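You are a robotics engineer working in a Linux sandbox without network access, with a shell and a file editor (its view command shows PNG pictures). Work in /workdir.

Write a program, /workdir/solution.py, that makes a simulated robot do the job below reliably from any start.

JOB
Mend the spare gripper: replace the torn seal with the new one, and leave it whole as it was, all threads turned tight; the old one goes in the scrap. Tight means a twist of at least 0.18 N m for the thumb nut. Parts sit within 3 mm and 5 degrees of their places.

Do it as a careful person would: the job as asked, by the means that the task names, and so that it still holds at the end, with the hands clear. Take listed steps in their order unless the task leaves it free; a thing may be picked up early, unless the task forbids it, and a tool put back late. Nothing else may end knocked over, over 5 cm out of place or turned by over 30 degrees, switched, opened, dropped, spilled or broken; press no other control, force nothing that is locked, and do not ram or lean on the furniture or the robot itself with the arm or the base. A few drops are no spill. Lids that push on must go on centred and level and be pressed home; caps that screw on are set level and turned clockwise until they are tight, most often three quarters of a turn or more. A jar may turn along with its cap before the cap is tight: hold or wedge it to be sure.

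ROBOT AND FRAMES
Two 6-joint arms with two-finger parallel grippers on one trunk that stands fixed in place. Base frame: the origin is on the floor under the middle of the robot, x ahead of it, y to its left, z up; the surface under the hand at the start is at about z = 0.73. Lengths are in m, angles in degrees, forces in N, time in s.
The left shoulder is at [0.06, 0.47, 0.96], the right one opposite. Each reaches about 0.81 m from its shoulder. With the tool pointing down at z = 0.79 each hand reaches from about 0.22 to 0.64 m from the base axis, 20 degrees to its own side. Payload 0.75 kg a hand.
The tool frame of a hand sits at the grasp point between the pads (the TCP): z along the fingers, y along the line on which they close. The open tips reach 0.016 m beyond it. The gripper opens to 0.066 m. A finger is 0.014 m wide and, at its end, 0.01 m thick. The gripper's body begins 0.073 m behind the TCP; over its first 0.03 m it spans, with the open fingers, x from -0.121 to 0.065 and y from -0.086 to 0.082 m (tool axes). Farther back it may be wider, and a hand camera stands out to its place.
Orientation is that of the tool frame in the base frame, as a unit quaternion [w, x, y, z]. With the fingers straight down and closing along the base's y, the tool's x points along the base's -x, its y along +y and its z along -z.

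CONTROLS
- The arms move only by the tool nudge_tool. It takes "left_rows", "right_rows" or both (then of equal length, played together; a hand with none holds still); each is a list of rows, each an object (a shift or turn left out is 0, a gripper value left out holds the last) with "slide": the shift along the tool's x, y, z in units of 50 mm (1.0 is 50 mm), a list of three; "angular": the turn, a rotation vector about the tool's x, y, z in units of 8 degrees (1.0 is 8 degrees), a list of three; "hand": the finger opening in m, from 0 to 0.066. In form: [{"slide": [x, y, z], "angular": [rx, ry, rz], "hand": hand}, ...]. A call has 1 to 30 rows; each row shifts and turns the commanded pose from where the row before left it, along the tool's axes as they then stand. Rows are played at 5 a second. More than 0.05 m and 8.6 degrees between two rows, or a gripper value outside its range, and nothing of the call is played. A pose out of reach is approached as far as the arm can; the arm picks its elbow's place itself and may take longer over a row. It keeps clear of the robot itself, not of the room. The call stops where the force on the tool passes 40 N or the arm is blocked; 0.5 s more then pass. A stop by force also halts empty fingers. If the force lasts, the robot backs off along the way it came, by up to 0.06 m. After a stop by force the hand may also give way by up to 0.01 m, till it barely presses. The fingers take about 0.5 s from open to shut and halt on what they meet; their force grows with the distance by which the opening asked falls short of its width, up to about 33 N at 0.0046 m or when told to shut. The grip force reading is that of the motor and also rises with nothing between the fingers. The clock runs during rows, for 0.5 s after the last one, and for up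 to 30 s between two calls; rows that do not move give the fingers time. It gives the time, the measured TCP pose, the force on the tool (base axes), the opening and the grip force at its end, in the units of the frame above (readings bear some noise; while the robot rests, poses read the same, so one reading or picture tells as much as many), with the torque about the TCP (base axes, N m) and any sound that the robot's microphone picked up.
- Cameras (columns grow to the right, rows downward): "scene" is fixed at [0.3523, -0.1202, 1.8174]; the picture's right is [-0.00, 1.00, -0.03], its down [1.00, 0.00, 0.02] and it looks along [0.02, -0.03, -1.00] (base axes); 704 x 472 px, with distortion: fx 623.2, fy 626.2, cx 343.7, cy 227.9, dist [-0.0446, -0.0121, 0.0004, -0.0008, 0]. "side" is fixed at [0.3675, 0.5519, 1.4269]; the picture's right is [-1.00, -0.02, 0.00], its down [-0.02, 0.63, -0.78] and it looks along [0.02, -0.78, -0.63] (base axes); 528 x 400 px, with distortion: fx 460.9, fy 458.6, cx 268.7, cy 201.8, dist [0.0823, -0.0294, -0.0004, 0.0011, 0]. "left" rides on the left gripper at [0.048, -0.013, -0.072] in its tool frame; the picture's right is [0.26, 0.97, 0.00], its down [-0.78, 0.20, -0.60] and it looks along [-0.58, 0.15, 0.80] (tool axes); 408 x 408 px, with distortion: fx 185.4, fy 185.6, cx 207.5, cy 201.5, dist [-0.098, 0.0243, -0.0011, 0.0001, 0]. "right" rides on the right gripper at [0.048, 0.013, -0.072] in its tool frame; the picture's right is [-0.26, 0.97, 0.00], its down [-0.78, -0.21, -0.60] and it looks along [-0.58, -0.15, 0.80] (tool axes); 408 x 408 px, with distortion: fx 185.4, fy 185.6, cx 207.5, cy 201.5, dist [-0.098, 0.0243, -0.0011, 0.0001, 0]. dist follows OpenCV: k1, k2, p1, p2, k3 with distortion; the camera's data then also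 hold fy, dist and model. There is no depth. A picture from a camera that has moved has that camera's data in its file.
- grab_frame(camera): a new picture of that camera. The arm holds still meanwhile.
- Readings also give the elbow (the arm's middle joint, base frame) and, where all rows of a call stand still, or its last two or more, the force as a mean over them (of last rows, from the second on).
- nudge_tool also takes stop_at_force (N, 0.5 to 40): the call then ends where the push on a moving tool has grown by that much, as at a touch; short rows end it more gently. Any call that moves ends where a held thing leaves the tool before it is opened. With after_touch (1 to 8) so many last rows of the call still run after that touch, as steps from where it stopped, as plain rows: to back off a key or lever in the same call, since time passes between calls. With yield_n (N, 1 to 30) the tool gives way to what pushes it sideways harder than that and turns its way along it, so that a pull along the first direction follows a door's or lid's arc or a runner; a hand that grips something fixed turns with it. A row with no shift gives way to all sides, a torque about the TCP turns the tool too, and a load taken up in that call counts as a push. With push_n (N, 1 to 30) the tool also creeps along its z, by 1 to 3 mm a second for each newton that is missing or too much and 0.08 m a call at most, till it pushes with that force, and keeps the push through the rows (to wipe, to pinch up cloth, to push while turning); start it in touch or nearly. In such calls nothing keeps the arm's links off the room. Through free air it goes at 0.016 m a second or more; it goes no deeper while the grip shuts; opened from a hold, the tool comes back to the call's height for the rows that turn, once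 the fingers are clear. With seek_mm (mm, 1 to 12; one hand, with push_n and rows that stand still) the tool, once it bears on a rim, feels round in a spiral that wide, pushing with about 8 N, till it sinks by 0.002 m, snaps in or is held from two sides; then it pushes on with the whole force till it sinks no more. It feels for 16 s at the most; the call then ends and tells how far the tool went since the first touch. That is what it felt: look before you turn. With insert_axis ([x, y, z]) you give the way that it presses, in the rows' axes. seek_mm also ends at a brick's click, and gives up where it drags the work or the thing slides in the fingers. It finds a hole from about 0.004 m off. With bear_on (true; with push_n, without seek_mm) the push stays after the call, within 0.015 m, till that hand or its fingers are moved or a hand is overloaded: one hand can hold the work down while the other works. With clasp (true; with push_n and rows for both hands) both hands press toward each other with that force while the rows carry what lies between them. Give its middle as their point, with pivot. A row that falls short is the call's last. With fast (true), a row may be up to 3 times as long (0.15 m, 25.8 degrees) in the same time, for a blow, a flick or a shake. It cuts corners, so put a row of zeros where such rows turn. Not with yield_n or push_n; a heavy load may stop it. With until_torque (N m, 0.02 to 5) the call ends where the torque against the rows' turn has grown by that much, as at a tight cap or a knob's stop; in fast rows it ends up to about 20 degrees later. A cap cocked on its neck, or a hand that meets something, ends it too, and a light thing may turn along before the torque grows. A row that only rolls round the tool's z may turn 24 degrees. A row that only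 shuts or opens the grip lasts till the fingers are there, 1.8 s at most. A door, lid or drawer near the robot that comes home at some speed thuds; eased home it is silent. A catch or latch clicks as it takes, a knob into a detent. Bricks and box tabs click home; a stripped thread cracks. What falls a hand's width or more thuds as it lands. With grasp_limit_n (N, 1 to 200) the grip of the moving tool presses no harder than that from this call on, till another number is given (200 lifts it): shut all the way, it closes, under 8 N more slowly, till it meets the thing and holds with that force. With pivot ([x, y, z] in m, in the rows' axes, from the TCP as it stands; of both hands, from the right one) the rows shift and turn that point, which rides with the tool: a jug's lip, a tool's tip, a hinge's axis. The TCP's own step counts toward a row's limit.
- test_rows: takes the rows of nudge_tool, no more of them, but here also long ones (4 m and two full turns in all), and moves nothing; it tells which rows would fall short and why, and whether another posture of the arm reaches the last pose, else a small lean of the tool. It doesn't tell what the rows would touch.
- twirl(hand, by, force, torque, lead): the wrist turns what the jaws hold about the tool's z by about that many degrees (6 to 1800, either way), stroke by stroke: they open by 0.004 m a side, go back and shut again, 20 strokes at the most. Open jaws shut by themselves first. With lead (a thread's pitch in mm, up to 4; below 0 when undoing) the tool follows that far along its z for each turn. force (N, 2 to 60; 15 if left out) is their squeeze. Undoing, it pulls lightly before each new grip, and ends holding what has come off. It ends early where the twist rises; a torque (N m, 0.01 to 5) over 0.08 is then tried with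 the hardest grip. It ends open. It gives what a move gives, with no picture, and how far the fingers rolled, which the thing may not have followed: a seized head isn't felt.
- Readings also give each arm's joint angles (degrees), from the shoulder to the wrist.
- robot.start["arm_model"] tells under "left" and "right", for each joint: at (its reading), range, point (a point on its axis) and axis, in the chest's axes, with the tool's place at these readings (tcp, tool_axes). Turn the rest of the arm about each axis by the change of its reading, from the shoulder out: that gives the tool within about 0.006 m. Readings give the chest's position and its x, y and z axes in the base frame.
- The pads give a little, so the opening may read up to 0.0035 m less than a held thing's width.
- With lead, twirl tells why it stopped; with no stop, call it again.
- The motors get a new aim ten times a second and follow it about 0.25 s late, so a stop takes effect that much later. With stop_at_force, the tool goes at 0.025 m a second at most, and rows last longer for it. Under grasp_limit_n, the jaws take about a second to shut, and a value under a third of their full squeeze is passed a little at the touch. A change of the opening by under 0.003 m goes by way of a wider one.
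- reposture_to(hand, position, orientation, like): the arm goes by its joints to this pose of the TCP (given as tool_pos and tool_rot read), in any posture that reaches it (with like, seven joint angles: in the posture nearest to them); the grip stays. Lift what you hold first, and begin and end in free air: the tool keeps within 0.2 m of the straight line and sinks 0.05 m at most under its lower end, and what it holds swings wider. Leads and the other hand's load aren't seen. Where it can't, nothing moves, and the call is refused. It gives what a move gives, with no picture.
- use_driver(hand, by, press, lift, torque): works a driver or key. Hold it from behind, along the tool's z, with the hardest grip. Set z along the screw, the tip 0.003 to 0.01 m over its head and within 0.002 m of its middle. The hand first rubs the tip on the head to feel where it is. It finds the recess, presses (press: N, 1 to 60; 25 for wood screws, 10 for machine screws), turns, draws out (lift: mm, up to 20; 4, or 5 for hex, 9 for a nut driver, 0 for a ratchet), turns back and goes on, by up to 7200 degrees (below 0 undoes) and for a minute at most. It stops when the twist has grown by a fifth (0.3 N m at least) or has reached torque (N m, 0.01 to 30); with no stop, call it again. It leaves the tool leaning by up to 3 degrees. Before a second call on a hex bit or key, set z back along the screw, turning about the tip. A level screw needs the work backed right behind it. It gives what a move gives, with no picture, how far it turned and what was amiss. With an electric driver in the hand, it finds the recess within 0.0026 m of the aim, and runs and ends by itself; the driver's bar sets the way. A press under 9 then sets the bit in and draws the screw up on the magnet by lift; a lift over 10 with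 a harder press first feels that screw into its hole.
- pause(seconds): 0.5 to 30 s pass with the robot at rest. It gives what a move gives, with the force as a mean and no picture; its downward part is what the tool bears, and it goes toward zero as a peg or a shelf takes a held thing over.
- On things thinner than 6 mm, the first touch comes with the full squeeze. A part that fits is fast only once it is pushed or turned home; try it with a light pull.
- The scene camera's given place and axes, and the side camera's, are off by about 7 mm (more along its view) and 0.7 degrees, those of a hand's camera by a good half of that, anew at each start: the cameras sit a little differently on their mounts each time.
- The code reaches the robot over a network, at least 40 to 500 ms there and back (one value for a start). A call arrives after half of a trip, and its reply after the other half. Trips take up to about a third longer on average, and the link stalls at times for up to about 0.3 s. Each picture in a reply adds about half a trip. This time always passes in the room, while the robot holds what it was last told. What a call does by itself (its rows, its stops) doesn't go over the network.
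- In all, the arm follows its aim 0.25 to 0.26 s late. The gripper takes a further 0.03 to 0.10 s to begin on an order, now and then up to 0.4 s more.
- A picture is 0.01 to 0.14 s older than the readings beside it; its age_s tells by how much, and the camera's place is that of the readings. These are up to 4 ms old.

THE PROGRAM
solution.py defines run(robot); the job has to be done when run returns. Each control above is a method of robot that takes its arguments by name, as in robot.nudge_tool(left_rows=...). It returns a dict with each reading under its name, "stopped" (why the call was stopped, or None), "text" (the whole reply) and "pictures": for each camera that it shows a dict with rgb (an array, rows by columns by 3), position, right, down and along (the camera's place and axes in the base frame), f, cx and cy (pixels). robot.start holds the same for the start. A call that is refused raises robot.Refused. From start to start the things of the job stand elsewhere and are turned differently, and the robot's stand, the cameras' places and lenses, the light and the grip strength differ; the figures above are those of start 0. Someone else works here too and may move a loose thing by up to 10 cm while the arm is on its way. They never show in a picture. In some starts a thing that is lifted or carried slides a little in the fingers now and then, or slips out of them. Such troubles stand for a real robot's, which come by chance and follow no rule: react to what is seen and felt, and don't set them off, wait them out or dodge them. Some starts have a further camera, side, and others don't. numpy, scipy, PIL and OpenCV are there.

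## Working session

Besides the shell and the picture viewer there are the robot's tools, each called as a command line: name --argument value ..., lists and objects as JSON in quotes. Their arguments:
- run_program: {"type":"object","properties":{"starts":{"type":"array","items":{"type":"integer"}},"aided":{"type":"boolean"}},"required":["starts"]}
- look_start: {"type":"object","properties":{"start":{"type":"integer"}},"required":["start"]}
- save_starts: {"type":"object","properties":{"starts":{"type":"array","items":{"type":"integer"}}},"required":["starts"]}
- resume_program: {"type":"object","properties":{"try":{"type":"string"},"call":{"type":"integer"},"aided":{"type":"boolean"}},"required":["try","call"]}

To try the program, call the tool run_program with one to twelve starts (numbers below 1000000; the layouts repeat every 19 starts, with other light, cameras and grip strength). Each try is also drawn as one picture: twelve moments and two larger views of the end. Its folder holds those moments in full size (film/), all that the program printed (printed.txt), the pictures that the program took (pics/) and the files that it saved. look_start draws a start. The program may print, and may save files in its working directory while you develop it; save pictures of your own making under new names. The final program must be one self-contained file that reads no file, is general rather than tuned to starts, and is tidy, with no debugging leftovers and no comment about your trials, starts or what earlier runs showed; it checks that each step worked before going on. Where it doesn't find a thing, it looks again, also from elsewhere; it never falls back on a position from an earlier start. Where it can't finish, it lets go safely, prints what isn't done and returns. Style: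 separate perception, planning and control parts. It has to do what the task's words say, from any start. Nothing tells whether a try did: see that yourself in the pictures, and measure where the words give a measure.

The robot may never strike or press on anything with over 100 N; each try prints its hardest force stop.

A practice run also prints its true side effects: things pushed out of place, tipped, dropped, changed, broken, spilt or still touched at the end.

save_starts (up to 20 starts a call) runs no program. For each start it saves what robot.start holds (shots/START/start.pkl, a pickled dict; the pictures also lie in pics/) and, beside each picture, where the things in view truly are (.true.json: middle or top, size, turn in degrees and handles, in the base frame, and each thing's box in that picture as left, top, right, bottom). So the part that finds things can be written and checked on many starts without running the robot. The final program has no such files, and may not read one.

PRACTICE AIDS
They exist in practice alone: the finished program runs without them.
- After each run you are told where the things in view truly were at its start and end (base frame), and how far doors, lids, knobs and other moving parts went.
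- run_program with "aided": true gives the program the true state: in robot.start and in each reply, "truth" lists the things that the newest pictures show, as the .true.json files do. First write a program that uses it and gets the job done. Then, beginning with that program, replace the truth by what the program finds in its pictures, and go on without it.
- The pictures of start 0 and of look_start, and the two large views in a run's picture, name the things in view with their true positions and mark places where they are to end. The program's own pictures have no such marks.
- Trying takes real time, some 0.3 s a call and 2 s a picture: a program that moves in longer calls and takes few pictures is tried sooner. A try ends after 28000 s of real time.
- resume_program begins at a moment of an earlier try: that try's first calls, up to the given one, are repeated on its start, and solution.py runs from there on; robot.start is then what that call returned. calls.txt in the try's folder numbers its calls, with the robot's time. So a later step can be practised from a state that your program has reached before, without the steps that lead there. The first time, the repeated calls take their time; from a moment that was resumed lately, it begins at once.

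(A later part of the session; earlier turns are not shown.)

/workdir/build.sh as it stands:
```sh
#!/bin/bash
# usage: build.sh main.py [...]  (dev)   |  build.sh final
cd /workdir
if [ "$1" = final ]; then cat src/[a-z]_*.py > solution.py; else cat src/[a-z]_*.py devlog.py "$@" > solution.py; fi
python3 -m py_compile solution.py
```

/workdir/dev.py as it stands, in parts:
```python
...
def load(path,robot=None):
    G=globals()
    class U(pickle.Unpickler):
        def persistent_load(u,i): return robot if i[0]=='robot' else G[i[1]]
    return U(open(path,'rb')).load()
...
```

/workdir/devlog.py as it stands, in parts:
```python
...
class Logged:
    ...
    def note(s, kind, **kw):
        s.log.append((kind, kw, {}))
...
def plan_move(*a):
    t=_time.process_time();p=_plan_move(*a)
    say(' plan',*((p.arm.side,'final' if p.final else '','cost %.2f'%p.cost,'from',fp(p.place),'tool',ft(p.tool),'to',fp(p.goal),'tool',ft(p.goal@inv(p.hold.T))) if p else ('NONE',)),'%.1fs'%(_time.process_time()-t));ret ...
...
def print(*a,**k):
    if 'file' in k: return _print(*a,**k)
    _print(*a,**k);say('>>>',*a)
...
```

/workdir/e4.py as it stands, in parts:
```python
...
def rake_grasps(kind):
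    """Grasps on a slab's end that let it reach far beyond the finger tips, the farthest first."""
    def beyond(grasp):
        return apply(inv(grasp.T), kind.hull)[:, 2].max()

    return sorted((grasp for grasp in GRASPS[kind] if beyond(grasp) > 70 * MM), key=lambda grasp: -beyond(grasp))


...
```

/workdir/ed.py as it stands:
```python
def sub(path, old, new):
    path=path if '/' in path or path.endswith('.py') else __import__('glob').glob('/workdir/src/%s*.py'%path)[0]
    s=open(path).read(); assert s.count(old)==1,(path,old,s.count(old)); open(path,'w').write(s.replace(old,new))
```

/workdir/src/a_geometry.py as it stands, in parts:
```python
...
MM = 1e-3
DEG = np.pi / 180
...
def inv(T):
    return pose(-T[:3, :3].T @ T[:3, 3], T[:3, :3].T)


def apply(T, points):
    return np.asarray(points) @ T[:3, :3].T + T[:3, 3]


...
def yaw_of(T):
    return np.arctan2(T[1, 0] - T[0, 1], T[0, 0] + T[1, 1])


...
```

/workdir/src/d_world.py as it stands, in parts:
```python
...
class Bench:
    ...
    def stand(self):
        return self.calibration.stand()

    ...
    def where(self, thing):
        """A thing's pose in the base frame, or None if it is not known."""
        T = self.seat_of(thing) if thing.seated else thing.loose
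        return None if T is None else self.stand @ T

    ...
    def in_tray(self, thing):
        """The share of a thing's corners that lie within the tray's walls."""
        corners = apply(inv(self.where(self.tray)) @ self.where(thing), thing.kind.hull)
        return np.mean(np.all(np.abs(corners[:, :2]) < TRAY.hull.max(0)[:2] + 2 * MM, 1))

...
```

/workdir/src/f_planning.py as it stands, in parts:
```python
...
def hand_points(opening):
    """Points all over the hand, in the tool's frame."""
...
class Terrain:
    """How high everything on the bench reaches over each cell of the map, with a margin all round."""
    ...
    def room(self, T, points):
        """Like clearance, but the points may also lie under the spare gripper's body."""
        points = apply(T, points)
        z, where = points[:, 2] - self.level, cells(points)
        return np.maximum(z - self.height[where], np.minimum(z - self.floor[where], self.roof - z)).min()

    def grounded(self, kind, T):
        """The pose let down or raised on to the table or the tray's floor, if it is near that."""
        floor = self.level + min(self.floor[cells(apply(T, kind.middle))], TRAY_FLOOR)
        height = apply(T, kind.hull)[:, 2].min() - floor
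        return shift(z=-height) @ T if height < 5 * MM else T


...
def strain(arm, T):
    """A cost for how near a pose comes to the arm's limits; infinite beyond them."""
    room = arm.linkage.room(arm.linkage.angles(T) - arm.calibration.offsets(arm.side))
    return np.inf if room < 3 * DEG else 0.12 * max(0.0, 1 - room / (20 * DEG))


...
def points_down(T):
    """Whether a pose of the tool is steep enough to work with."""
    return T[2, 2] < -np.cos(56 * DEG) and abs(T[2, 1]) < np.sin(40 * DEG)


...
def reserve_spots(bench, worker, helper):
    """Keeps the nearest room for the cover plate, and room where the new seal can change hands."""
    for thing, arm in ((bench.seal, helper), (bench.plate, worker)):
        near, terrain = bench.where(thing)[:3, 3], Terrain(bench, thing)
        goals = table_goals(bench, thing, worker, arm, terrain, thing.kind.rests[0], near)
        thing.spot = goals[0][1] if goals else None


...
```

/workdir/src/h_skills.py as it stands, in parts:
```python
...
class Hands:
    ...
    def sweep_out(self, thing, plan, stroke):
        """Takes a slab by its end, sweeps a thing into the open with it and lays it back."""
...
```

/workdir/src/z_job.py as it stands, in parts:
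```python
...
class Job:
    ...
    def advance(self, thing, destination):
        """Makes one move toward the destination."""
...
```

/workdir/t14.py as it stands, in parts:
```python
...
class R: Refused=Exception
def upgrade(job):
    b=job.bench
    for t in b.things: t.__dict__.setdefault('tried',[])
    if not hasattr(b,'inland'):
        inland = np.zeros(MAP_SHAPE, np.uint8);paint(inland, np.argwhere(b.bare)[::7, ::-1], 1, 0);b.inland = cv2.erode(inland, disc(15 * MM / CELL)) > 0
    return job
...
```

```bash
cd /workdir && cat > t15.py <<'E'
from t14 import *
run=sys.argv[1]
job=upgrade(load('runs/%s/ck_08.pkl'%run,R())[1]);b=job.bench
print('stand',b.stand[:3,3],'tray',b.where(b.tray)[:3,3],yaw_of(b.where(b.tray))/DEG,'torn',b.where(b.torn)[:3,3],yaw_of(b.where(b.torn))/DEG)
slab=b.torn;ter=Terrain(b,slab);place=ter.grounded(slab.kind,b.where(slab))
for g in rake_grasps(slab.kind):
    T=place@g.T;arm=job.arms[0]
    print('%.0f'%(apply(inv(g.T),slab.kind.hull)[:,2].max()/MM),np.round(g.T[:3,3]/MM),np.round(g.T[:3,2],2),points_down(T),'room %.1f spare %.1f'%(ter.room(T,hand_points(g.opening))/MM,g.spare/MM),'strain %.2f'%strain(arm,T))
E
python3 t15.py 022_start13 | head -70
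```

```text
stand [ 0.41 -0.13  0.73] tray [ 0.5  -0.4   0.73] -1.2686597424623434 torn [ 0.5  -0.41  0.73] -1.9459885732397297
121 [ 0. 74.  8.] [ 0.   -0.77 -0.64] True room -84.0 spare 8.5 strain 0.08
121 [ 0. 74.  8.] [ 0.   -0.77 -0.64] True room -87.9 spare 8.5 strain 0.08
121 [  0. -74.   8.] [ 0.    0.77 -0.64] True room -20.6 spare 8.5 strain 0.01
121 [  0. -74.   8.] [ 0.    0.77 -0.64] True room -39.9 spare 8.5 strain 0.01
115 [ 0. 69.  4.] [ 0.   -0.77 -0.64] True room -87.6 spare 14.0 strain 0.08
115 [ 0. 69.  4.] [ 0.   -0.77 -0.64] True room -99.9 spare 14.0 strain 0.08
115 [  0. -69.   4.] [ 0.    0.77 -0.64] True room -24.1 spare 14.0 strain 0.02
115 [  0. -69.   4.] [ 0.    0.77 -0.64] True room -43.4 spare 14.0 strain 0.02
110 [ 0. 60.  8.] [ 0.   -0.77 -0.64] True room -84.0 spare 8.5 strain 0.07
110 [ 0. 60.  8.] [ 0.   -0.77 -0.64] True room -104.8 spare 8.5 strain 0.07
110 [  0. -60.   8.] [ 0.    0.77 -0.64] True room -20.6 spare 8.5 strain 0.01
110 [  0. -60.   8.] [ 0.    0.77 -0.64] True room -39.9 spare 8.5 strain 0.01
104 [ 0. 55.  4.] [ 0.   -0.77 -0.64] True room -72.8 spare 14.0 strain 0.07
104 [ 0. 55.  4.] [ 0.   -0.77 -0.64] True room -116.8 spare 14.0 strain 0.07
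104 [  0. -55.   4.] [ 0.    0.77 -0.64] True room -24.1 spare 14.0 strain 0.01
104 [  0. -55.   4.] [ 0.    0.77 -0.64] True room -43.4 spare 14.0 strain 0.01
103 [ 0. 72. 10.] [ 0.   -0.64 -0.77] True room -66.2 spare 8.5 strain 0.04
103 [ 0. 72. 10.] [ 0.   -0.64 -0.77] True room -67.9 spare 8.5 strain 0.04
103 [  0. -72.  10.] [ 0.    0.64 -0.77] True room -14.8 spare 8.5 strain 0.00
103 [  0. -72.  10.] [ 0.    0.64 -0.77] True room -14.4 spare 8.5 strain 0.00
98 [ 0. 45.  8.] [ 0.   -0.77 -0.64] True room -69.2 spare 8.5 strain 0.06
98 [ 0. 45.  8.] [ 0.   -0.77 -0.64] True room -121.7 spare 8.5 strain 0.06
98 [  0. -45.   8.] [ 0.    0.77 -0.64] True room -20.6 spare 8.5 strain 0.01
98 [  0. -45.   8.] [ 0.    0.77 -0.64] True room -39.9 spare 8.5 strain 0.01
98 [ 0. 68.  5.] [ 0.   -0.64 -0.77] True room -70.4 spare 14.0 strain 0.04
98 [ 0. 68.  5.] [ 0.   -0.64 -0.77] True room -79.2 spare 14.0 strain 0.04
98 [  0. -68.   5.] [ 0.    0.64 -0.77] True room -19.0 spare 14.0 strain 0.00
98 [  0. -68.   5.] [ 0.    0.64 -0.77] True room -18.6 spare 14.0 strain 0.00
94 [ 0. 58. 10.] [ 0.   -0.64 -0.77] True room -66.2 spare 8.5 strain 0.03
94 [ 0. 58. 10.] [ 0.   -0.64 -0.77] True room -82.1 spare 8.5 strain 0.03
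94 [  0. -58.  10.] [ 0.    0.64 -0.77] True room -14.8 spare 8.5 strain 0.00
94 [  0. -58.  10.] [ 0.    0.64 -0.77] True room -14.4 spare 8.5 strain 0.00
93 [ 0. 40.  4.] [ 0.   -0.77 -0.64] True room -59.9 spare 14.0 strain 0.06
93 [ 0. 40.  4.] [ 0.   -0.77 -0.64] True room -125.2 spare 14.0 strain 0.06
93 [  0. -40.   4.] [ 0.    0.77 -0.64] True room -24.1 spare 14.0 strain 0.01
93 [  0. -40.   4.] [ 0.    0.77 -0.64] True room -43.4 spare 14.0 strain 0.01
89 [ 0. 54.  5.] [ 0.   -0.64 -0.77] True room -52.8 spare 14.0 strain 0.04
89 [ 0. 54.  5.] [ 0.   -0.64 -0.77] True room -86.3 spare 14.0 strain 0.04
89 [  0. -54.   5.] [ 0.    0.64 -0.77] True room -19.0 spare 14.0 strain 0.00
89 [  0. -54.   5.] [ 0.    0.64 -0.77] True room -18.6 spare 14.0 strain 0.00
87 [ 0. 30.  8.] [ 0.   -0.77 -0.64] True room -56.4 spare 8.5 strain 0.05
87 [ 0. 30.  8.] [ 0.   -0.77 -0.64] True room -121.7 spare 8.5 strain 0.05
87 [  0. -30.   8.] [ 0.    0.77 -0.64] True room -20.6 spare 8.5 strain 0.01
87 [  0. -30.   8.] [ 0.    0.77 -0.64] True room -39.9 spare 8.5 strain 0.01
84 [ 0. 43. 10.] [ 0.   -0.64 -0.77] True room -33.3 spare 8.5 strain 0.03
84 [ 0. 43. 10.] [ 0.   -0.64 -0.77] True room -96.2 spare 8.5 strain 0.03
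84 [  0. -43.  10.] [ 0.    0.64 -0.77] True room -14.8 spare 8.5 strain 0.00
84 [  0. -43.  10.] [ 0.    0.64 -0.77] True room -14.4 spare 8.5 strain 0.00
83 [ 0. 70. 11.] [ 0.   -0.5  -0.87] True room -48.8 spare 8.5 strain 0.01
83 [ 0. 70. 11.] [ 0.   -0.5  -0.87] True room -53.7 spare 8.5 strain 0.01
83 [  0. -70.  11.] [ 0.    0.5  -0.87] True room -9.5 spare 8.5 strain 0.00
83 [  0. -70.  11.] [ 0.    0.5  -0.87] True room -9.0 spare 8.5 strain 0.00
81 [ 0. 25.  4.] [ 0.   -0.77 -0.64] True room -47.1 spare 14.0 strain 0.05
81 [ 0. 25.  4.] [ 0.   -0.77 -0.64] True room -125.2 spare 14.0 strain 0.05
81 [  0. -25.   4.] [ 0.    0.77 -0.64] True room -24.1 spare 14.0 strain 0.01
81 [  0. -25.   4.] [ 0.    0.77 -0.64] True room -43.4 spare 14.0 strain 0.01
79 [ 0. 20.  8.] [ 0.   -0.77 -0.64] True room -43.5 spare 8.5 strain 0.05
79 [ 0. 20.  8.] [ 0.   -0.77 -0.64] True room -121.7 spare 8.5 strain 0.05
79 [  0. -20.   8.] [ 0.    0.77 -0.64] True room -25.7 spare 8.5 strain 0.00
79 [  0. -20.   8.] [ 0.    0.77 -0.64] True room -39.9 spare 8.5 strain 0.00
79 [ 0. 39.  5.] [ 0.   -0.64 -0.77] True room -37.5 spare 14.0 strain 0.03
79 [ 0. 39.  5.] [ 0.   -0.64 -0.77] True room -100.4 spare 14.0 strain 0.03
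79 [  0. -39.   5.] [ 0.    0.64 -0.77] True room -19.0 spare 14.0 strain 0.00
79 [  0. -39.   5.] [ 0.    0.64 -0.77] True room -18.6 spare 14.0 strain 0.00
77 [ 0. 68.  6.] [ 0.   -0.5  -0.87] True room -53.5 spare 14.0 strain 0.01
77 [ 0. 68.  6.] [ 0.   -0.5  -0.87] True room -58.5 spare 14.0 strain 0.01
77 [  0. -68.   6.] [ 0.    0.5  -0.87] True room -14.2 spare 14.0 strain 0.00
77 [  0. -68.   6.] [ 0.    0.5  -0.87] True room -13.8 spare 14.0 strain 0.00
76 [ 0. 56. 11.] [ 0.   -0.5  -0.87] True room -28.8 spare 8.5 strain 0.00
```

```bash
cd /workdir && cat > e5.py <<'E'
from ed import sub
sub('z_job','''                return hands.sweep_out(thing, *sweep)
''','''                return hands.sweep_out(thing, *sweep)
            if thing is not self.bench.torn and self.bench.torn.loose is not None and self.bench.in_tray(self.bench.torn):
                return self.advance(self.bench.torn, "table")
''')
E
python3 e5.py && cat > t12b.py <<'E'
from t14 import *
for spec in sys.argv[1:]:
    run,ck=spec.split(':')
    job=upgrade(load('runs/%s/ck_%02d.pkl'%(run,int(ck)),R())[1]);b=job.bench
    t=time.time();reserve_spots(b,*job.arms);print(spec,'%.1fs'%(time.time()-t),[None if x.spot is None else (np.round(x.spot[:2,3],3),round(yaw_of(x.spot)/DEG)) for x in (b.seal,b.plate)])
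    for thing,dest in [*((x,'table') for x in (*b.fingers,*b.nuts,b.plate))]:
        t=time.time();p=plan_move(b,job.arms,thing,dest);print('  ',thing.name,p.arm.side,'%.2f'%p.cost,np.round(p.goal[:2,3],3),round(yaw_of(p.goal)/DEG),'%.1fs'%(time.time()-t));b.note(thing,p.goal)
E
python3 t12b.py 022_start9:0 022_start17:0 022_start13:0 022_start2:0
```

```text
022_start9:0 1.1s [(array([0.29, 0.  ]), 15), (array([ 0.35, -0.32]), -165)]
   finger right 0.40 [ 0.37 -0.5 ] -60 0.7s
   finger right 0.66 [ 0.28 -0.2 ] -120 1.4s
   thumb nut right 0.48 [ 0.5  -0.24] -90 6.3s
   thumb nut right 0.51 [ 0.29 -0.42] 120 3.6s
   cover plate right 0.59 [ 0.36 -0.32] -15 0.9s
022_start17:0 2.3s [(array([0.3 , 0.01]), 0), (array([ 0.53, -0.37]), 165)]
   finger right 0.32 [ 0.39 -0.45] -30 0.9s
   finger right 0.45 [ 0.53 -0.23] -150 1.0s
   thumb nut right 0.33 [ 0.52 -0.49] 90 5.2s
   thumb nut right 0.41 [ 0.59 -0.47] 90 4.3s
   cover plate right 0.59 [ 0.53 -0.37] -15 3.5s
022_start13:0 2.7s [(array([0.3 , 0.01]), 0), (array([ 0.34, -0.32]), -165)]
   finger right 0.39 [ 0.36 -0.48] -60 1.1s
   finger right 0.34 [ 0.52 -0.23] -150 1.5s
   thumb nut right 0.47 [ 0.29 -0.24] 60 11.7s
   thumb nut right 0.55 [ 0.57 -0.57] 90 7.4s
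   cover plate right 0.59 [ 0.35 -0.32] -15 3.0s
022_start2:0 2.3s [(array([0.29, 0.  ]), 0), (array([ 0.31, -0.36]), -165)]
   finger right 0.26 [ 0.5  -0.28] -30 0.9s
   finger right 0.32 [ 0.49 -0.2 ] 180 1.0s
   thumb nut right 0.40 [ 0.32 -0.48] 90 5.5s
   thumb nut right 0.38 [ 0.57 -0.47] 90 2.2s
   cover plate right 0.46 [ 0.31 -0.36] -15 1.5s
```

```bash
cd /workdir && ./build.sh
```

```text
(no output)
```

run_program --starts '[7,8,9,10,12,15,16,18,32,36,21,23]' --aided true

```text
start 7: the program ran to its end; ended at 962 s after 388 calls; force stops 0; side effects: none; picture: runs/023_start7/film.png
truly, at the start (base frame, m): seal middle [0.496, 0.031, 0.749], turned -80.0 degrees; cover plate middle [0.364, -0.13, 0.856], turned -90.0 degrees; thumb nut middle [0.364, -0.067, 0.869], turned -90.0 degrees; gripper finger middle [0.364, -0.107, 0.901], turned -90.0 degrees; thumb nut middle [0.364, -0.193, 0.869], turned -90.0 degrees; gripper finger middle [0.364, -0.153, 0.901], turned 90.0 degrees; torn seal middle [0.364, -0.13, 0.847], turned -90.0 degrees; scrap top [0.454, -0.4, 0.733], turned -90.0 degrees; seal block middle [0.496, 0.031, 0.737], turned -80.0 degrees; scrap tray middle [0.454, -0.4, 0.745], turned -90.0 degrees; leaflet middle [0.663, -0.054, 0.863], turned -91.0 degrees
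truly, at the end (base frame, m): seal middle [0.365, -0.131, 0.847], turned -90.0 degrees; cover plate middle [0.364, -0.13, 0.856], turned -90.0 degrees; thumb nut middle [0.364, -0.067, 0.869], turned -95.0 degrees; gripper finger middle [0.364, -0.107, 0.901], turned -89.0 degrees; thumb nut middle [0.364, -0.193, 0.869], turned -111.0 degrees; gripper finger middle [0.364, -0.153, 0.901], turned 90.0 degrees; torn seal middle [0.456, -0.401, 0.739], turned -91.0 degrees; scrap top [0.458, -0.4, 0.733], turned -90.0 degrees; beaker middle [0.464, 0.445, 0.771], turned 90.0 degrees; scrap tray middle [0.458, -0.4, 0.745], turned -90.0 degrees

start 8: the program ran to its end; ended at 1004 s after 377 calls; force stops 0; side effects: none; picture: runs/023_start8/film.png
truly, at the start (base frame, m): seal middle [0.448, 0.038, 0.749], turned -63.0 degrees; cover plate middle [0.414, -0.13, 0.856], turned -90.0 degrees; thumb nut middle [0.414, -0.067, 0.869], turned -90.0 degrees; gripper finger middle [0.414, -0.107, 0.901], turned -90.0 degrees; thumb nut middle [0.414, -0.193, 0.869], turned -90.0 degrees; gripper finger middle [0.414, -0.153, 0.901], turned 90.0 degrees; torn seal middle [0.414, -0.13, 0.847], turned -90.0 degrees; scrap top [0.389, -0.281, 0.733], turned -21.0 degrees; scrap tray middle [0.389, -0.281, 0.745], turned -21.0 degrees; seal block middle [0.448, 0.038, 0.737], turned -63.0 degrees
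truly, at the end (base frame, m): seal middle [0.414, -0.13, 0.847], turned -90.0 degrees; cover plate middle [0.414, -0.129, 0.856], turned -90.0 degrees; thumb nut middle [0.414, -0.067, 0.869], turned -99.0 degrees; gripper finger middle [0.414, -0.107, 0.901], turned -90.0 degrees; thumb nut middle [0.414, -0.193, 0.869], turned -79.0 degrees; gripper finger middle [0.414, -0.153, 0.901], turned 90.0 degrees; torn seal middle [0.41, -0.282, 0.739], turned -17.0 degrees; scrap top [0.399, -0.283, 0.733], turned -13.0 degrees; garnish board middle [0.349, 0.445, 0.803], turned 0.0 degrees; garnish board middle [0.349, 0.49, 0.803], turned 0.0 degrees; garnish board middle [0.349, 0.535, 0.803], turned 0.0 degrees; scrap tray middle [0.399, -0.283, 0.745], turned -13.0 degrees; board block middle [0.349, 0.49, 0.743], turned -90.0 degrees; beaker middle [0.514, 0.445, 0.771], turned 90.0 degrees; beaker middle [0.514, 0.545, 0.771], turned 90.0 degrees

start 9: the program ran to its end; ended at 979 s after 372 calls; force stops 0; side effects: none; picture: runs/023_start9/film.png
truly, at the start (base frame, m): seal middle [0.362, 0.076, 0.749], turned -78.0 degrees; cover plate middle [0.414, -0.13, 0.856], turned -90.0 degrees; thumb nut middle [0.414, -0.067, 0.869], turned -90.0 degrees; gripper finger middle [0.414, -0.107, 0.901], turned -90.0 degrees; thumb nut middle [0.414, -0.193, 0.869], turned -90.0 degrees; gripper finger middle [0.414, -0.153, 0.901], turned 90.0 degrees; torn seal middle [0.414, -0.13, 0.847], turned -90.0 degrees; scrap top [0.504, -0.4, 0.733], turned -90.0 degrees; seal block middle [0.362, 0.076, 0.737], turned -78.0 degrees; scrap tray middle [0.504, -0.4, 0.745], turned -90.0 degrees
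truly, at the end (base frame, m): seal middle [0.415, -0.129, 0.847], turned -90.0 degrees; cover plate middle [0.415, -0.13, 0.856], turned -90.0 degrees; thumb nut middle [0.414, -0.067, 0.869], turned -107.0 degrees; gripper finger middle [0.414, -0.107, 0.901], turned -89.0 degrees; thumb nut middle [0.414, -0.193, 0.869], turned -67.0 degrees; gripper finger middle [0.414, -0.153, 0.901], turned 91.0 degrees; torn seal middle [0.509, -0.402, 0.739], turned -91.0 degrees; scrap top [0.509, -0.4, 0.733], turned -90.0 degrees; scrap tray middle [0.509, -0.4, 0.745], turned -90.0 degrees; seal block middle [0.363, 0.076, 0.737], turned -78.0 degrees

start 10: the program ran to its end; ended at 998 s after 392 calls; force stops 2, the hardest at 41 N; side effects: none; picture: runs/023_start10/film.png
truly, at the start (base frame, m): seal middle [0.369, 0.078, 0.749], turned -100.0 degrees; cover plate middle [0.364, -0.13, 0.856], turned -90.0 degrees; thumb nut middle [0.364, -0.067, 0.869], turned -90.0 degrees; gripper finger middle [0.364, -0.107, 0.901], turned -90.0 degrees; thumb nut middle [0.364, -0.193, 0.869], turned -90.0 degrees; gripper finger middle [0.364, -0.153, 0.901], turned 90.0 degrees; torn seal middle [0.364, -0.13, 0.847], turned -90.0 degrees; scrap top [0.454, -0.4, 0.733], turned -90.0 degrees; seal block middle [0.369, 0.078, 0.737], turned -100.0 degrees; scrap tray middle [0.454, -0.4, 0.745], turned -90.0 degrees; leaflet middle [0.638, -0.074, 0.863], turned -87.0 degrees
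truly, at the end (base frame, m): seal middle [0.364, -0.13, 0.847], turned -90.0 degrees; cover plate middle [0.365, -0.129, 0.856], turned -90.0 degrees; thumb nut middle [0.364, -0.067, 0.869], turned 7.0 degrees; gripper finger middle [0.364, -0.107, 0.901], turned -89.0 degrees; thumb nut middle [0.364, -0.193, 0.869], turned 91.0 degrees; gripper finger middle [0.364, -0.153, 0.901], turned 91.0 degrees; torn seal middle [0.457, -0.399, 0.739], turned -89.0 degrees; scrap top [0.45, -0.4, 0.733], turned -90.0 degrees; garnish board middle [0.299, 0.445, 0.803], turned 0.0 degrees; garnish board middle [0.299, 0.49, 0.803], turned 0.0 degrees; garnish board middle [0.299, 0.535, 0.803], turned 0.0 degrees; beaker middle [0.464, 0.445, 0.771], turned 90.0 degrees; board block middle [0.299, 0.49, 0.743], turned -90.0 degrees; scrap tray middle [0.45, -0.4, 0.745], turned -90.0 degrees; beaker middle [0.464, 0.545, 0.771], turned 90.0 degrees; seal block middle [0.37, 0.078, 0.737], turned -100.0 degrees
trying again: the thumb nut slipped out of the jaws
trying again: the thumb nut is not where it was
trying again: the right hand met something on its way
trying again: the jaws did not close well on the thumb nut

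start 12: the program ran to its end; ended at 483 s after 182 calls; force stops 13, the hardest at 62 N; side effects: gr seal is still touched; picture: runs/023_start12/film.png
truly, at the start (base frame, m): seal middle [0.354, 0.119, 0.749], turned -78.0 degrees; cover plate middle [0.364, -0.13, 0.856], turned -90.0 degrees; thumb nut middle [0.364, -0.067, 0.869], turned -90.0 degrees; gripper finger middle [0.364, -0.107, 0.901], turned -90.0 degrees; thumb nut middle [0.364, -0.193, 0.869], turned -90.0 degrees; gripper finger middle [0.364, -0.153, 0.901], turned 90.0 degrees; torn seal middle [0.364, -0.13, 0.847], turned -90.0 degrees; scrap top [0.454, -0.4, 0.733], turned -90.0 degrees; scrap tray middle [0.454, -0.4, 0.745], turned -90.0 degrees; seal block middle [0.354, 0.119, 0.737], turned -78.0 degrees; leaflet middle [0.645, -0.199, 0.863], turned -87.0 degrees
truly, at the end (base frame, m): seal middle [0.368, -0.354, 1.033], turned 179.0 degrees; cover plate middle [0.304, -0.31, 0.734], turned -90.0 degrees; thumb nut middle [0.326, -0.438, 0.738], turned -109.0 degrees; gripper finger middle [0.493, -0.23, 0.769], turned -90.0 degrees; thumb nut middle [0.359, -0.552, 0.738], turned -141.0 degrees; gripper finger middle [0.494, -0.149, 0.769], turned 90.0 degrees; torn seal middle [0.459, -0.399, 0.739], turned -91.0 degrees; scrap top [0.464, -0.399, 0.733], turned -90.0 degrees; beaker middle [0.464, 0.445, 0.771], turned 90.0 degrees; scrap tray middle [0.464, -0.399, 0.745], turned -90.0 degrees; seal block middle [0.354, 0.119, 0.737], turned -78.0 degrees; leaflet middle [0.645, -0.199, 0.863], turned -87.0 degrees
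trying again: the right hand met something on its way
trying again: the right hand met something on its way
trying again: the right hand met something on its way
trying again: the right hand met something on its way
trying again: the right hand met something on its way
trying again: the right hand met something on its way
trying again: the right hand met something on its way
trying again: the right hand met something on its way
trying again: the right hand met something on its way
trying again: the right hand met something on its way
trying again: the right hand met something on its way
trying again: the right hand met something on its way
stopped: the new seal could not be brought to the seat
the right hand met something on its way
not done: new seal to the seat
not done: cover plate to the seat
not done: thumb nut to the seat
not done: thumb nut to the seat
not done: finger to the seat
not done: finger to the seat
not done: torn seal to the tray

start 15: the program ran to its end; ended at 998 s after 383 calls; force stops 0; side effects: none; picture: runs/023_start15/film.png
truly, at the start (base frame, m): seal middle [0.373, 0.084, 0.749], turned -66.0 degrees; cover plate middle [0.414, -0.13, 0.856], turned -90.0 degrees; thumb nut middle [0.414, -0.067, 0.869], turned -90.0 degrees; gripper finger middle [0.414, -0.107, 0.901], turned -90.0 degrees; thumb nut middle [0.414, -0.193, 0.869], turned -90.0 degrees; gripper finger middle [0.414, -0.153, 0.901], turned 90.0 degrees; torn seal middle [0.414, -0.13, 0.847], turned -90.0 degrees; scrap top [0.504, -0.4, 0.733], turned -90.0 degrees; seal block middle [0.373, 0.084, 0.737], turned -66.0 degrees; scrap tray middle [0.504, -0.4, 0.745], turned -90.0 degrees; leaflet middle [0.682, -0.028, 0.863],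 turned -92.0 degrees; garnish board middle [0.349, 0.445, 0.803], turned 0.0 degrees
truly, at the end (base frame, m): seal middle [0.413, -0.13, 0.847], turned -90.0 degrees; cover plate middle [0.415, -0.13, 0.856], turned -90.0 degrees; thumb nut middle [0.414, -0.067, 0.869], turned -9.0 degrees; gripper finger middle [0.414, -0.107, 0.901], turned -90.0 degrees; thumb nut middle [0.414, -0.193, 0.869], turned 55.0 degrees; gripper finger middle [0.414, -0.153, 0.901], turned 90.0 degrees; torn seal middle [0.505, -0.398, 0.739], turned -90.0 degrees; scrap top [0.501, -0.4, 0.733], turned -90.0 degrees; garnish board middle [0.349, 0.445, 0.803], turned 0.0 degrees; garnish board middle [0.349, 0.49, 0.803], turned 0.0 degrees; garnish board middle [0.349, 0.535, 0.803], turned 0.0 degrees; board block middle [0.349, 0.49, 0.743], turned -90.0 degrees; beaker middle [0.514, 0.445, 0.771], turned 90.0 degrees; scrap tray middle [0.501, -0.4, 0.745], turned -90.0 degrees; beaker middle [0.514, 0.545, 0.771], turned 90.0 degrees; seal block middle [0.372, 0.084, 0.737], turned -66.0 degrees

start 16: the program ran to its end; ended at 1507 s after 527 calls; force stops 0; side effects: none; picture: runs/023_start16/film.png
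truly, at the start (base frame, m): seal middle [0.509, 0.111, 0.749], turned -89.0 degrees; cover plate middle [0.414, -0.13, 0.856], turned -90.0 degrees; thumb nut middle [0.414, -0.067, 0.869], turned -90.0 degrees; gripper finger middle [0.414, -0.107, 0.901], turned -90.0 degrees; thumb nut middle [0.414, -0.193, 0.869], turned -90.0 degrees; gripper finger middle [0.414, -0.153, 0.901], turned 90.0 degrees; torn seal middle [0.414, -0.13, 0.847], turned -90.0 degrees; scrap top [0.504, -0.4, 0.733], turned -90.0 degrees; seal block middle [0.509, 0.111, 0.737], turned -89.0 degrees; scrap tray middle [0.504, -0.4, 0.745], turned -90.0 degrees; leaflet middle [0.716, -0.101, 0.863], turned -87.0 degrees
truly, at the end (base frame, m): seal middle [0.297, 0.005, 0.735], turned -91.0 degrees; cover plate middle [0.344, -0.317, 0.734], turned -107.0 degrees; thumb nut middle [0.289, -0.215, 0.738], turned -87.0 degrees; gripper finger middle [0.537, -0.226, 0.769], turned -154.0 degrees; thumb nut middle [0.287, -0.147, 0.738], turned -122.0 degrees; gripper finger middle [0.374, -0.482, 0.769], turned 57.0 degrees; torn seal middle [0.503, -0.392, 0.739], turned -90.0 degrees; scrap top [0.513, -0.399, 0.733], turned -90.0 degrees; garnish board middle [0.349, 0.445, 0.803], turned 0.0 degrees; board block middle [0.349, 0.49, 0.743], turned -90.0 degrees; beaker middle [0.514, 0.445, 0.771], turned 90.0 degrees; scrap tray middle [0.513, -0.399, 0.745], turned -90.0 degrees; beaker middle [0.514, 0.545, 0.771], turned 90.0 degrees; seal block middle [0.509, 0.111, 0.737], turned -89.0 degrees
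trying again: the new seal lies otherwise than planned
trying again: the new seal does not go on
trying again: the new seal does not go on
trying again: the new seal does not go on
trying again: the new seal does not go on
trying again: the jaws met something on their way to the new seal
trying again: the jaws met something on their way to the new seal
trying again: the jaws met something on their way to the new seal
trying again: the jaws met something on their way to the new seal
stopped: the new seal could not be brought to the seat
not done: new seal to the seat
not done: cover plate to the seat
not done: thumb nut to the seat
not done: thumb nut to the seat
not done: finger to the seat
not done: finger to the seat
not done: torn seal to the tray

start 18: the program ran to its end; ended at 992 s after 373 calls; force stops 0; side effects: none; picture: runs/023_start18/film.png
truly, at the start (base frame, m): seal middle [0.415, 0.107, 0.749], turned -129.0 degrees; cover plate middle [0.364, -0.18, 0.856], turned -90.0 degrees; thumb nut middle [0.364, -0.117, 0.869], turned -90.0 degrees; gripper finger middle [0.364, -0.157, 0.901], turned -90.0 degrees; thumb nut middle [0.364, -0.243, 0.869], turned -90.0 degrees; gripper finger middle [0.364, -0.203, 0.901], turned 90.0 degrees; torn seal middle [0.364, -0.18, 0.847], turned -90.0 degrees; scrap top [0.454, -0.45, 0.733], turned -90.0 degrees; garnish board middle [0.299, 0.485, 0.803], turned 0.0 degrees; garnish board middle [0.299, 0.44, 0.803], turned 0.0 degrees; garnish board middle [0.299, 0.395, 0.803], turned 0.0 degrees; beaker middle [0.464, 0.495, 0.771], turned 90.0 degrees; beaker middle [0.464, 0.395, 0.771], turned 90.0 degrees; board block middle [0.299, 0.44, 0.743], turned -90.0 degrees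; scrap tray middle [0.454, -0.45, 0.745], turned -90.0 degrees; leaflet middle [0.663, 0.74, 0.863], turned -90.0 degrees
truly, at the end (base frame, m): seal middle [0.364, -0.179, 0.847], turned 90.0 degrees; cover plate middle [0.363, -0.181, 0.856], turned -90.0 degrees; thumb nut middle [0.364, -0.117, 0.869], turned -105.0 degrees; gripper finger middle [0.364, -0.157, 0.901], turned -89.0 degrees; thumb nut middle [0.364, -0.243, 0.869], turned -102.0 degrees; gripper finger middle [0.364, -0.203, 0.901], turned 91.0 degrees; torn seal middle [0.46, -0.451, 0.739], turned -91.0 degrees; scrap top [0.462, -0.45, 0.733], turned -90.0 degrees; garnish board middle [0.299, 0.395, 0.803], turned 0.0 degrees; garnish board middle [0.299, 0.44, 0.803], turned 0.0 degrees; garnish board middle [0.299, 0.485, 0.803], turned 0.0 degrees; board block middle [0.299, 0.44, 0.743], turned -90.0 degrees; beaker middle [0.464, 0.395, 0.771], turned 90.0 degrees; beaker middle [0.464, 0.495, 0.771], turned 90.0 degrees; scrap tray middle [0.462, -0.45, 0.745], turned -90.0 degrees; seal block middle [0.415, 0.107, 0.737], turned -129.0 degrees

start 32: the program ran to its end; ended at 1034 s after 382 calls; force stops 1, the hardest at 44 N; side effects: none; picture: runs/023_start32/film.png
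truly, at the start (base frame, m): seal middle [0.469, 0.1, 0.749], turned -60.0 degrees; cover plate middle [0.414, -0.13, 0.856], turned -90.0 degrees; thumb nut middle [0.414, -0.067, 0.869], turned -90.0 degrees; gripper finger middle [0.414, -0.107, 0.901], turned -90.0 degrees; thumb nut middle [0.414, -0.193, 0.869], turned -90.0 degrees; gripper finger middle [0.414, -0.153, 0.901], turned 90.0 degrees; torn seal middle [0.414, -0.13, 0.847], turned -90.0 degrees; scrap top [0.504, -0.4, 0.733], turned -90.0 degrees; seal block middle [0.469, 0.1, 0.737], turned -60.0 degrees; scrap tray middle [0.504, -0.4, 0.745], turned -90.0 degrees; leaflet middle [0.698, -0.176, 0.863], turned -96.0 degrees
truly, at the end (base frame, m): seal middle [0.414, -0.13, 0.847], turned -90.0 degrees; cover plate middle [0.413, -0.131, 0.856], turned -90.0 degrees; thumb nut middle [0.414, -0.067, 0.869], turned -15.0 degrees; gripper finger middle [0.414, -0.107, 0.901], turned -89.0 degrees; thumb nut middle [0.414, -0.193, 0.869], turned -137.0 degrees; gripper finger middle [0.414, -0.153, 0.901], turned 90.0 degrees; torn seal middle [0.51, -0.399, 0.739], turned -91.0 degrees; scrap top [0.517, -0.399, 0.733], turned -90.0 degrees; scrap tray middle [0.517, -0.399, 0.745], turned -90.0 degrees; seal block middle [0.469, 0.1, 0.737], turned -60.0 degrees

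start 36: the program ran to its end; ended at 1017 s after 412 calls; force stops 0; side effects: none; picture: runs/023_start36/film.png
truly, at the start (base frame, m): seal middle [0.479, 0.078, 0.749], turned -113.0 degrees; cover plate middle [0.414, -0.13, 0.856], turned -90.0 degrees; thumb nut middle [0.414, -0.067, 0.869], turned -90.0 degrees; gripper finger middle [0.414, -0.107, 0.901], turned -90.0 degrees; thumb nut middle [0.414, -0.193, 0.869], turned -90.0 degrees; gripper finger middle [0.414, -0.153, 0.901], turned 90.0 degrees; torn seal middle [0.414, -0.13, 0.847], turned -90.0 degrees; scrap top [0.363, -0.274, 0.733], turned 144.0 degrees; seal block middle [0.479, 0.078, 0.737], turned -113.0 degrees; scrap tray middle [0.363, -0.274, 0.745], turned 144.0 degrees; leaflet middle [0.687, -0.105, 0.863], turned -81.0 degrees
truly, at the end (base frame, m): seal middle [0.415, -0.129, 0.847], turned -90.0 degrees; cover plate middle [0.415, -0.129, 0.856], turned -90.0 degrees; thumb nut middle [0.414, -0.067, 0.869], turned -56.0 degrees; gripper finger middle [0.414, -0.107, 0.901], turned -89.0 degrees; thumb nut middle [0.414, -0.193, 0.869], turned 6.0 degrees; gripper finger middle [0.414, -0.153, 0.901], turned 91.0 degrees; torn seal middle [0.372, -0.284, 0.739], turned -36.0 degrees; scrap top [0.361, -0.278, 0.733], turned 144.0 degrees; garnish board middle [0.349, 0.445, 0.803], turned 0.0 degrees; garnish board middle [0.349, 0.49, 0.803], turned 0.0 degrees; scrap tray middle [0.361, -0.278, 0.745], turned 144.0 degrees; board block middle [0.349, 0.49, 0.743], turned -90.0 degrees; beaker middle [0.514, 0.445, 0.771], turned 90.0 degrees; beaker middle [0.514, 0.545, 0.771], turned 90.0 degrees
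trying again: the thumb nut is not where it was

start 21: the program ran to its end; ended at 936 s after 350 calls; force stops 0; side effects: none; picture: runs/023_start21/film.png
truly, at the start (base frame, m): seal middle [0.375, 0.037, 0.749], turned -87.0 degrees; cover plate middle [0.364, -0.18, 0.856], turned -90.0 degrees; thumb nut middle [0.364, -0.117, 0.869], turned -90.0 degrees; gripper finger middle [0.364, -0.157, 0.901], turned -90.0 degrees; thumb nut middle [0.364, -0.243, 0.869], turned -90.0 degrees; gripper finger middle [0.364, -0.203, 0.901], turned 90.0 degrees; torn seal middle [0.364, -0.18, 0.847], turned -90.0 degrees; scrap top [0.454, -0.45, 0.733], turned -90.0 degrees; seal block middle [0.375, 0.037, 0.737], turned -87.0 degrees; leaflet middle [0.654, -0.135, 0.863], turned -85.0 degrees; scrap tray middle [0.454, -0.45, 0.745], turned -90.0 degrees; garnish board middle [0.299, 0.395, 0.803], turned 0.0 degrees
truly, at the end (base frame, m): seal middle [0.365, -0.179, 0.847], turned -90.0 degrees; cover plate middle [0.364, -0.18, 0.856], turned -90.0 degrees; thumb nut middle [0.364, -0.117, 0.869], turned -111.0 degrees; gripper finger middle [0.364, -0.157, 0.901], turned -90.0 degrees; thumb nut middle [0.364, -0.243, 0.869], turned -93.0 degrees; gripper finger middle [0.364, -0.203, 0.901], turned 90.0 degrees; torn seal middle [0.458, -0.453, 0.739], turned -91.0 degrees; scrap top [0.46, -0.45, 0.733], turned -90.0 degrees; beaker middle [0.464, 0.395, 0.771], turned 90.0 degrees; scrap tray middle [0.46, -0.45, 0.745], turned -90.0 degrees; seal block middle [0.375, 0.037, 0.737], turned -87.0 degrees

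start 23: the program ran to its end; ended at 963 s after 372 calls; force stops 0; side effects: none; picture: runs/023_start23/film.png
truly, at the start (base frame, m): seal middle [0.396, 0.103, 0.749], turned -78.0 degrees; cover plate middle [0.414, -0.13, 0.856], turned -90.0 degrees; thumb nut middle [0.414, -0.067, 0.869], turned -90.0 degrees; gripper finger middle [0.414, -0.107, 0.901], turned -90.0 degrees; thumb nut middle [0.414, -0.193, 0.869], turned -90.0 degrees; gripper finger middle [0.414, -0.153, 0.901], turned 90.0 degrees; torn seal middle [0.414, -0.13, 0.847], turned -90.0 degrees; scrap top [0.504, -0.4, 0.733], turned -90.0 degrees; seal block middle [0.396, 0.103, 0.737], turned -78.0 degrees; scrap tray middle [0.504, -0.4, 0.745], turned -90.0 degrees; leaflet middle [0.675, -0.042, 0.863], turned -86.0 degrees
truly, at the end (base frame, m): seal middle [0.414, -0.131, 0.847], turned -90.0 degrees; cover plate middle [0.414, -0.129, 0.856], turned -90.0 degrees; thumb nut middle [0.414, -0.067, 0.869], turned -37.0 degrees; gripper finger middle [0.414, -0.107, 0.901], turned -89.0 degrees; thumb nut middle [0.414, -0.193, 0.869], turned -79.0 degrees; gripper finger middle [0.414, -0.153, 0.901], turned 91.0 degrees; torn seal middle [0.506, -0.4, 0.739], turned -91.0 degrees; scrap top [0.511, -0.399, 0.733], turned -90.0 degrees; garnish board middle [0.349, 0.445, 0.803], turned 0.0 degrees; garnish board middle [0.349, 0.49, 0.803], turned 0.0 degrees; garnish board middle [0.349, 0.535, 0.803], turned 0.0 degrees; beaker middle [0.514, 0.445, 0.771], turned 90.0 degrees; scrap tray middle [0.511, -0.399, 0.745], turned -90.0 degrees; beaker middle [0.514, 0.545, 0.771], turned 90.0 degrees; seal block middle [0.396, 0.103, 0.737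], turned -78.0 degrees
```

```bash
cd /workdir; cat lg.sh; grep -n "BRING new seal" runs/023_start12/dev.txt; awk '/BRING new seal/{f=1} f' runs/023_start12/dev.txt | head -40 | cut -c1-230
```

```text
#!/bin/bash
# lg.sh run from_call to_call
grep -v "roll \|grip " runs/$1*/dev.txt | awk -v a=$2 -v b=$3 '$1>=a && $1<=b' | sed 's/^ *//; s/   */ /g' | cut -c1-${4:-170}
115: 150  403 BRING new seal seat
 150  403 BRING new seal seat
 150  403  plan right  cost 1.67 from (351.2 119.7 14.0 yaw 13 tilt 0) tool (365.9 55.2 26.3 yaw 103 lean 10) to (390.0 -720.0 4.8 yaw -75 tilt 0) tool (326.1 -737.1 17.1 yaw 15 lean 10) 3.4s
 152  415   went right (367.2 48.9 73.1 yaw 103 lean 10) miss [-0.44  1.48  1.96] F [-0.1  0.6 -0.7]
 153  415   locate p21 new seal (352.7 119.8 14.3 yaw 12 tilt 0) m0.85/n335 [1.5 -0.2 0.3 | 0.0 0.0 -0.7] true-bel [ 1.3  -0.78 -0.28] tilt 0
 156  422   grip 0.0 tool (365.4 54.4 25.9 yaw 102 lean 10) part  F [1.  2.6 0.7] w 53.8
 157  429   ! stopped in row 30 (right hand): the force on the tool passed its limit at 49 N (the readings are from after the stop); the commanded pose is now the measured one None
 157  429 >>> trying again: the right hand met something on its way
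 159  432   ! stopped in row 5 (right hand): the force on the tool passed its limit at 43 N (the readings are from after the stop); the commanded pose is now the measured one None
 159  432 >>> trying again: the right hand met something on its way
 161  437   ! stopped in row 5 (right hand): the force on the tool passed its limit at 42 N (the readings are from after the stop); the commanded pose is now the measured one None
 161  437 >>> trying again: the right hand met something on its way
 163  441   ! stopped in row 5 (right hand): the force on the tool passed its limit at 49 N (the readings are from after the stop); the commanded pose is now the measured one None
 163  441 >>> trying again: the right hand met something on its way
 165  445   ! stopped in row 6 (right hand): the force on the tool passed its limit at 48 N (the readings are from after the stop); the commanded pose is now the measured one None
 165  445 >>> trying again: the right hand met something on its way
 167  449   ! stopped in row 5 (right hand): the force on the tool passed its limit at 45 N (the readings are from after the stop); the commanded pose is now the measured one None
 167  449 >>> trying again: the right hand met something on its way
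 169  454   ! stopped in row 6 (right hand): the force on the tool passed its limit at 46 N (the readings are from after the stop); the commanded pose is now the measured one None
 169  454 >>> trying again: the right hand met something on its way
 171  458   ! stopped in row 6 (right hand): the force on the tool passed its limit at 53 N (the readings are from after the stop); the commanded pose is now the measured one None
 171  458 >>> trying again: the right hand met something on its way
 173  462   ! stopped in row 6 (right hand): the force on the tool passed its limit at 59 N (the readings are from after the stop); the commanded pose is now the measured one None
 173  462 >>> trying again: the right hand met something on its way
 175  466   ! stopped in row 6 (right hand): the force on the tool passed its limit at 52 N (the readings are from after the stop); the commanded pose is now the measured one None
 175  466 >>> trying again: the right hand met something on its way
 177  470   ! stopped in row 6 (right hand): the force on the tool passed its limit at 62 N (the readings are from after the stop); the commanded pose is now the measured one None
 177  470 >>> trying again: the right hand met something on its way
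 179  475   ! stopped in row 6 (right hand): the force on the tool passed its limit at 50 N (the readings are from after the stop); the commanded pose is now the measured one None
 179  475 >>> trying again: the right hand met something on its way
 179  475 >>> stopped: the new seal could not be brought to the seat
 181  479   ! stopped in row 6 (right hand): the force on the tool passed its limit at 55 N (the readings are from after the stop); the commanded pose is now the measured one None
 181  479 >>> the right hand met something on its way
 182  483   went right (300.5 -352.9 318.8 yaw -0 lean 1) miss [ 0.47 -0.35 -1.16] F [ 1.   1.5 -0.2]
 182  483 >>> not done: new seal to the seat
 182  483 >>> not done: cover plate to the seat
 182  483 >>> not done: thumb nut to the seat
 182  483 >>> not done: thumb nut to the seat
 182  483 >>> not done: finger to the seat
 182  483 >>> not done: finger to the seat
 182  483 >>> not done: torn seal to the tray
```

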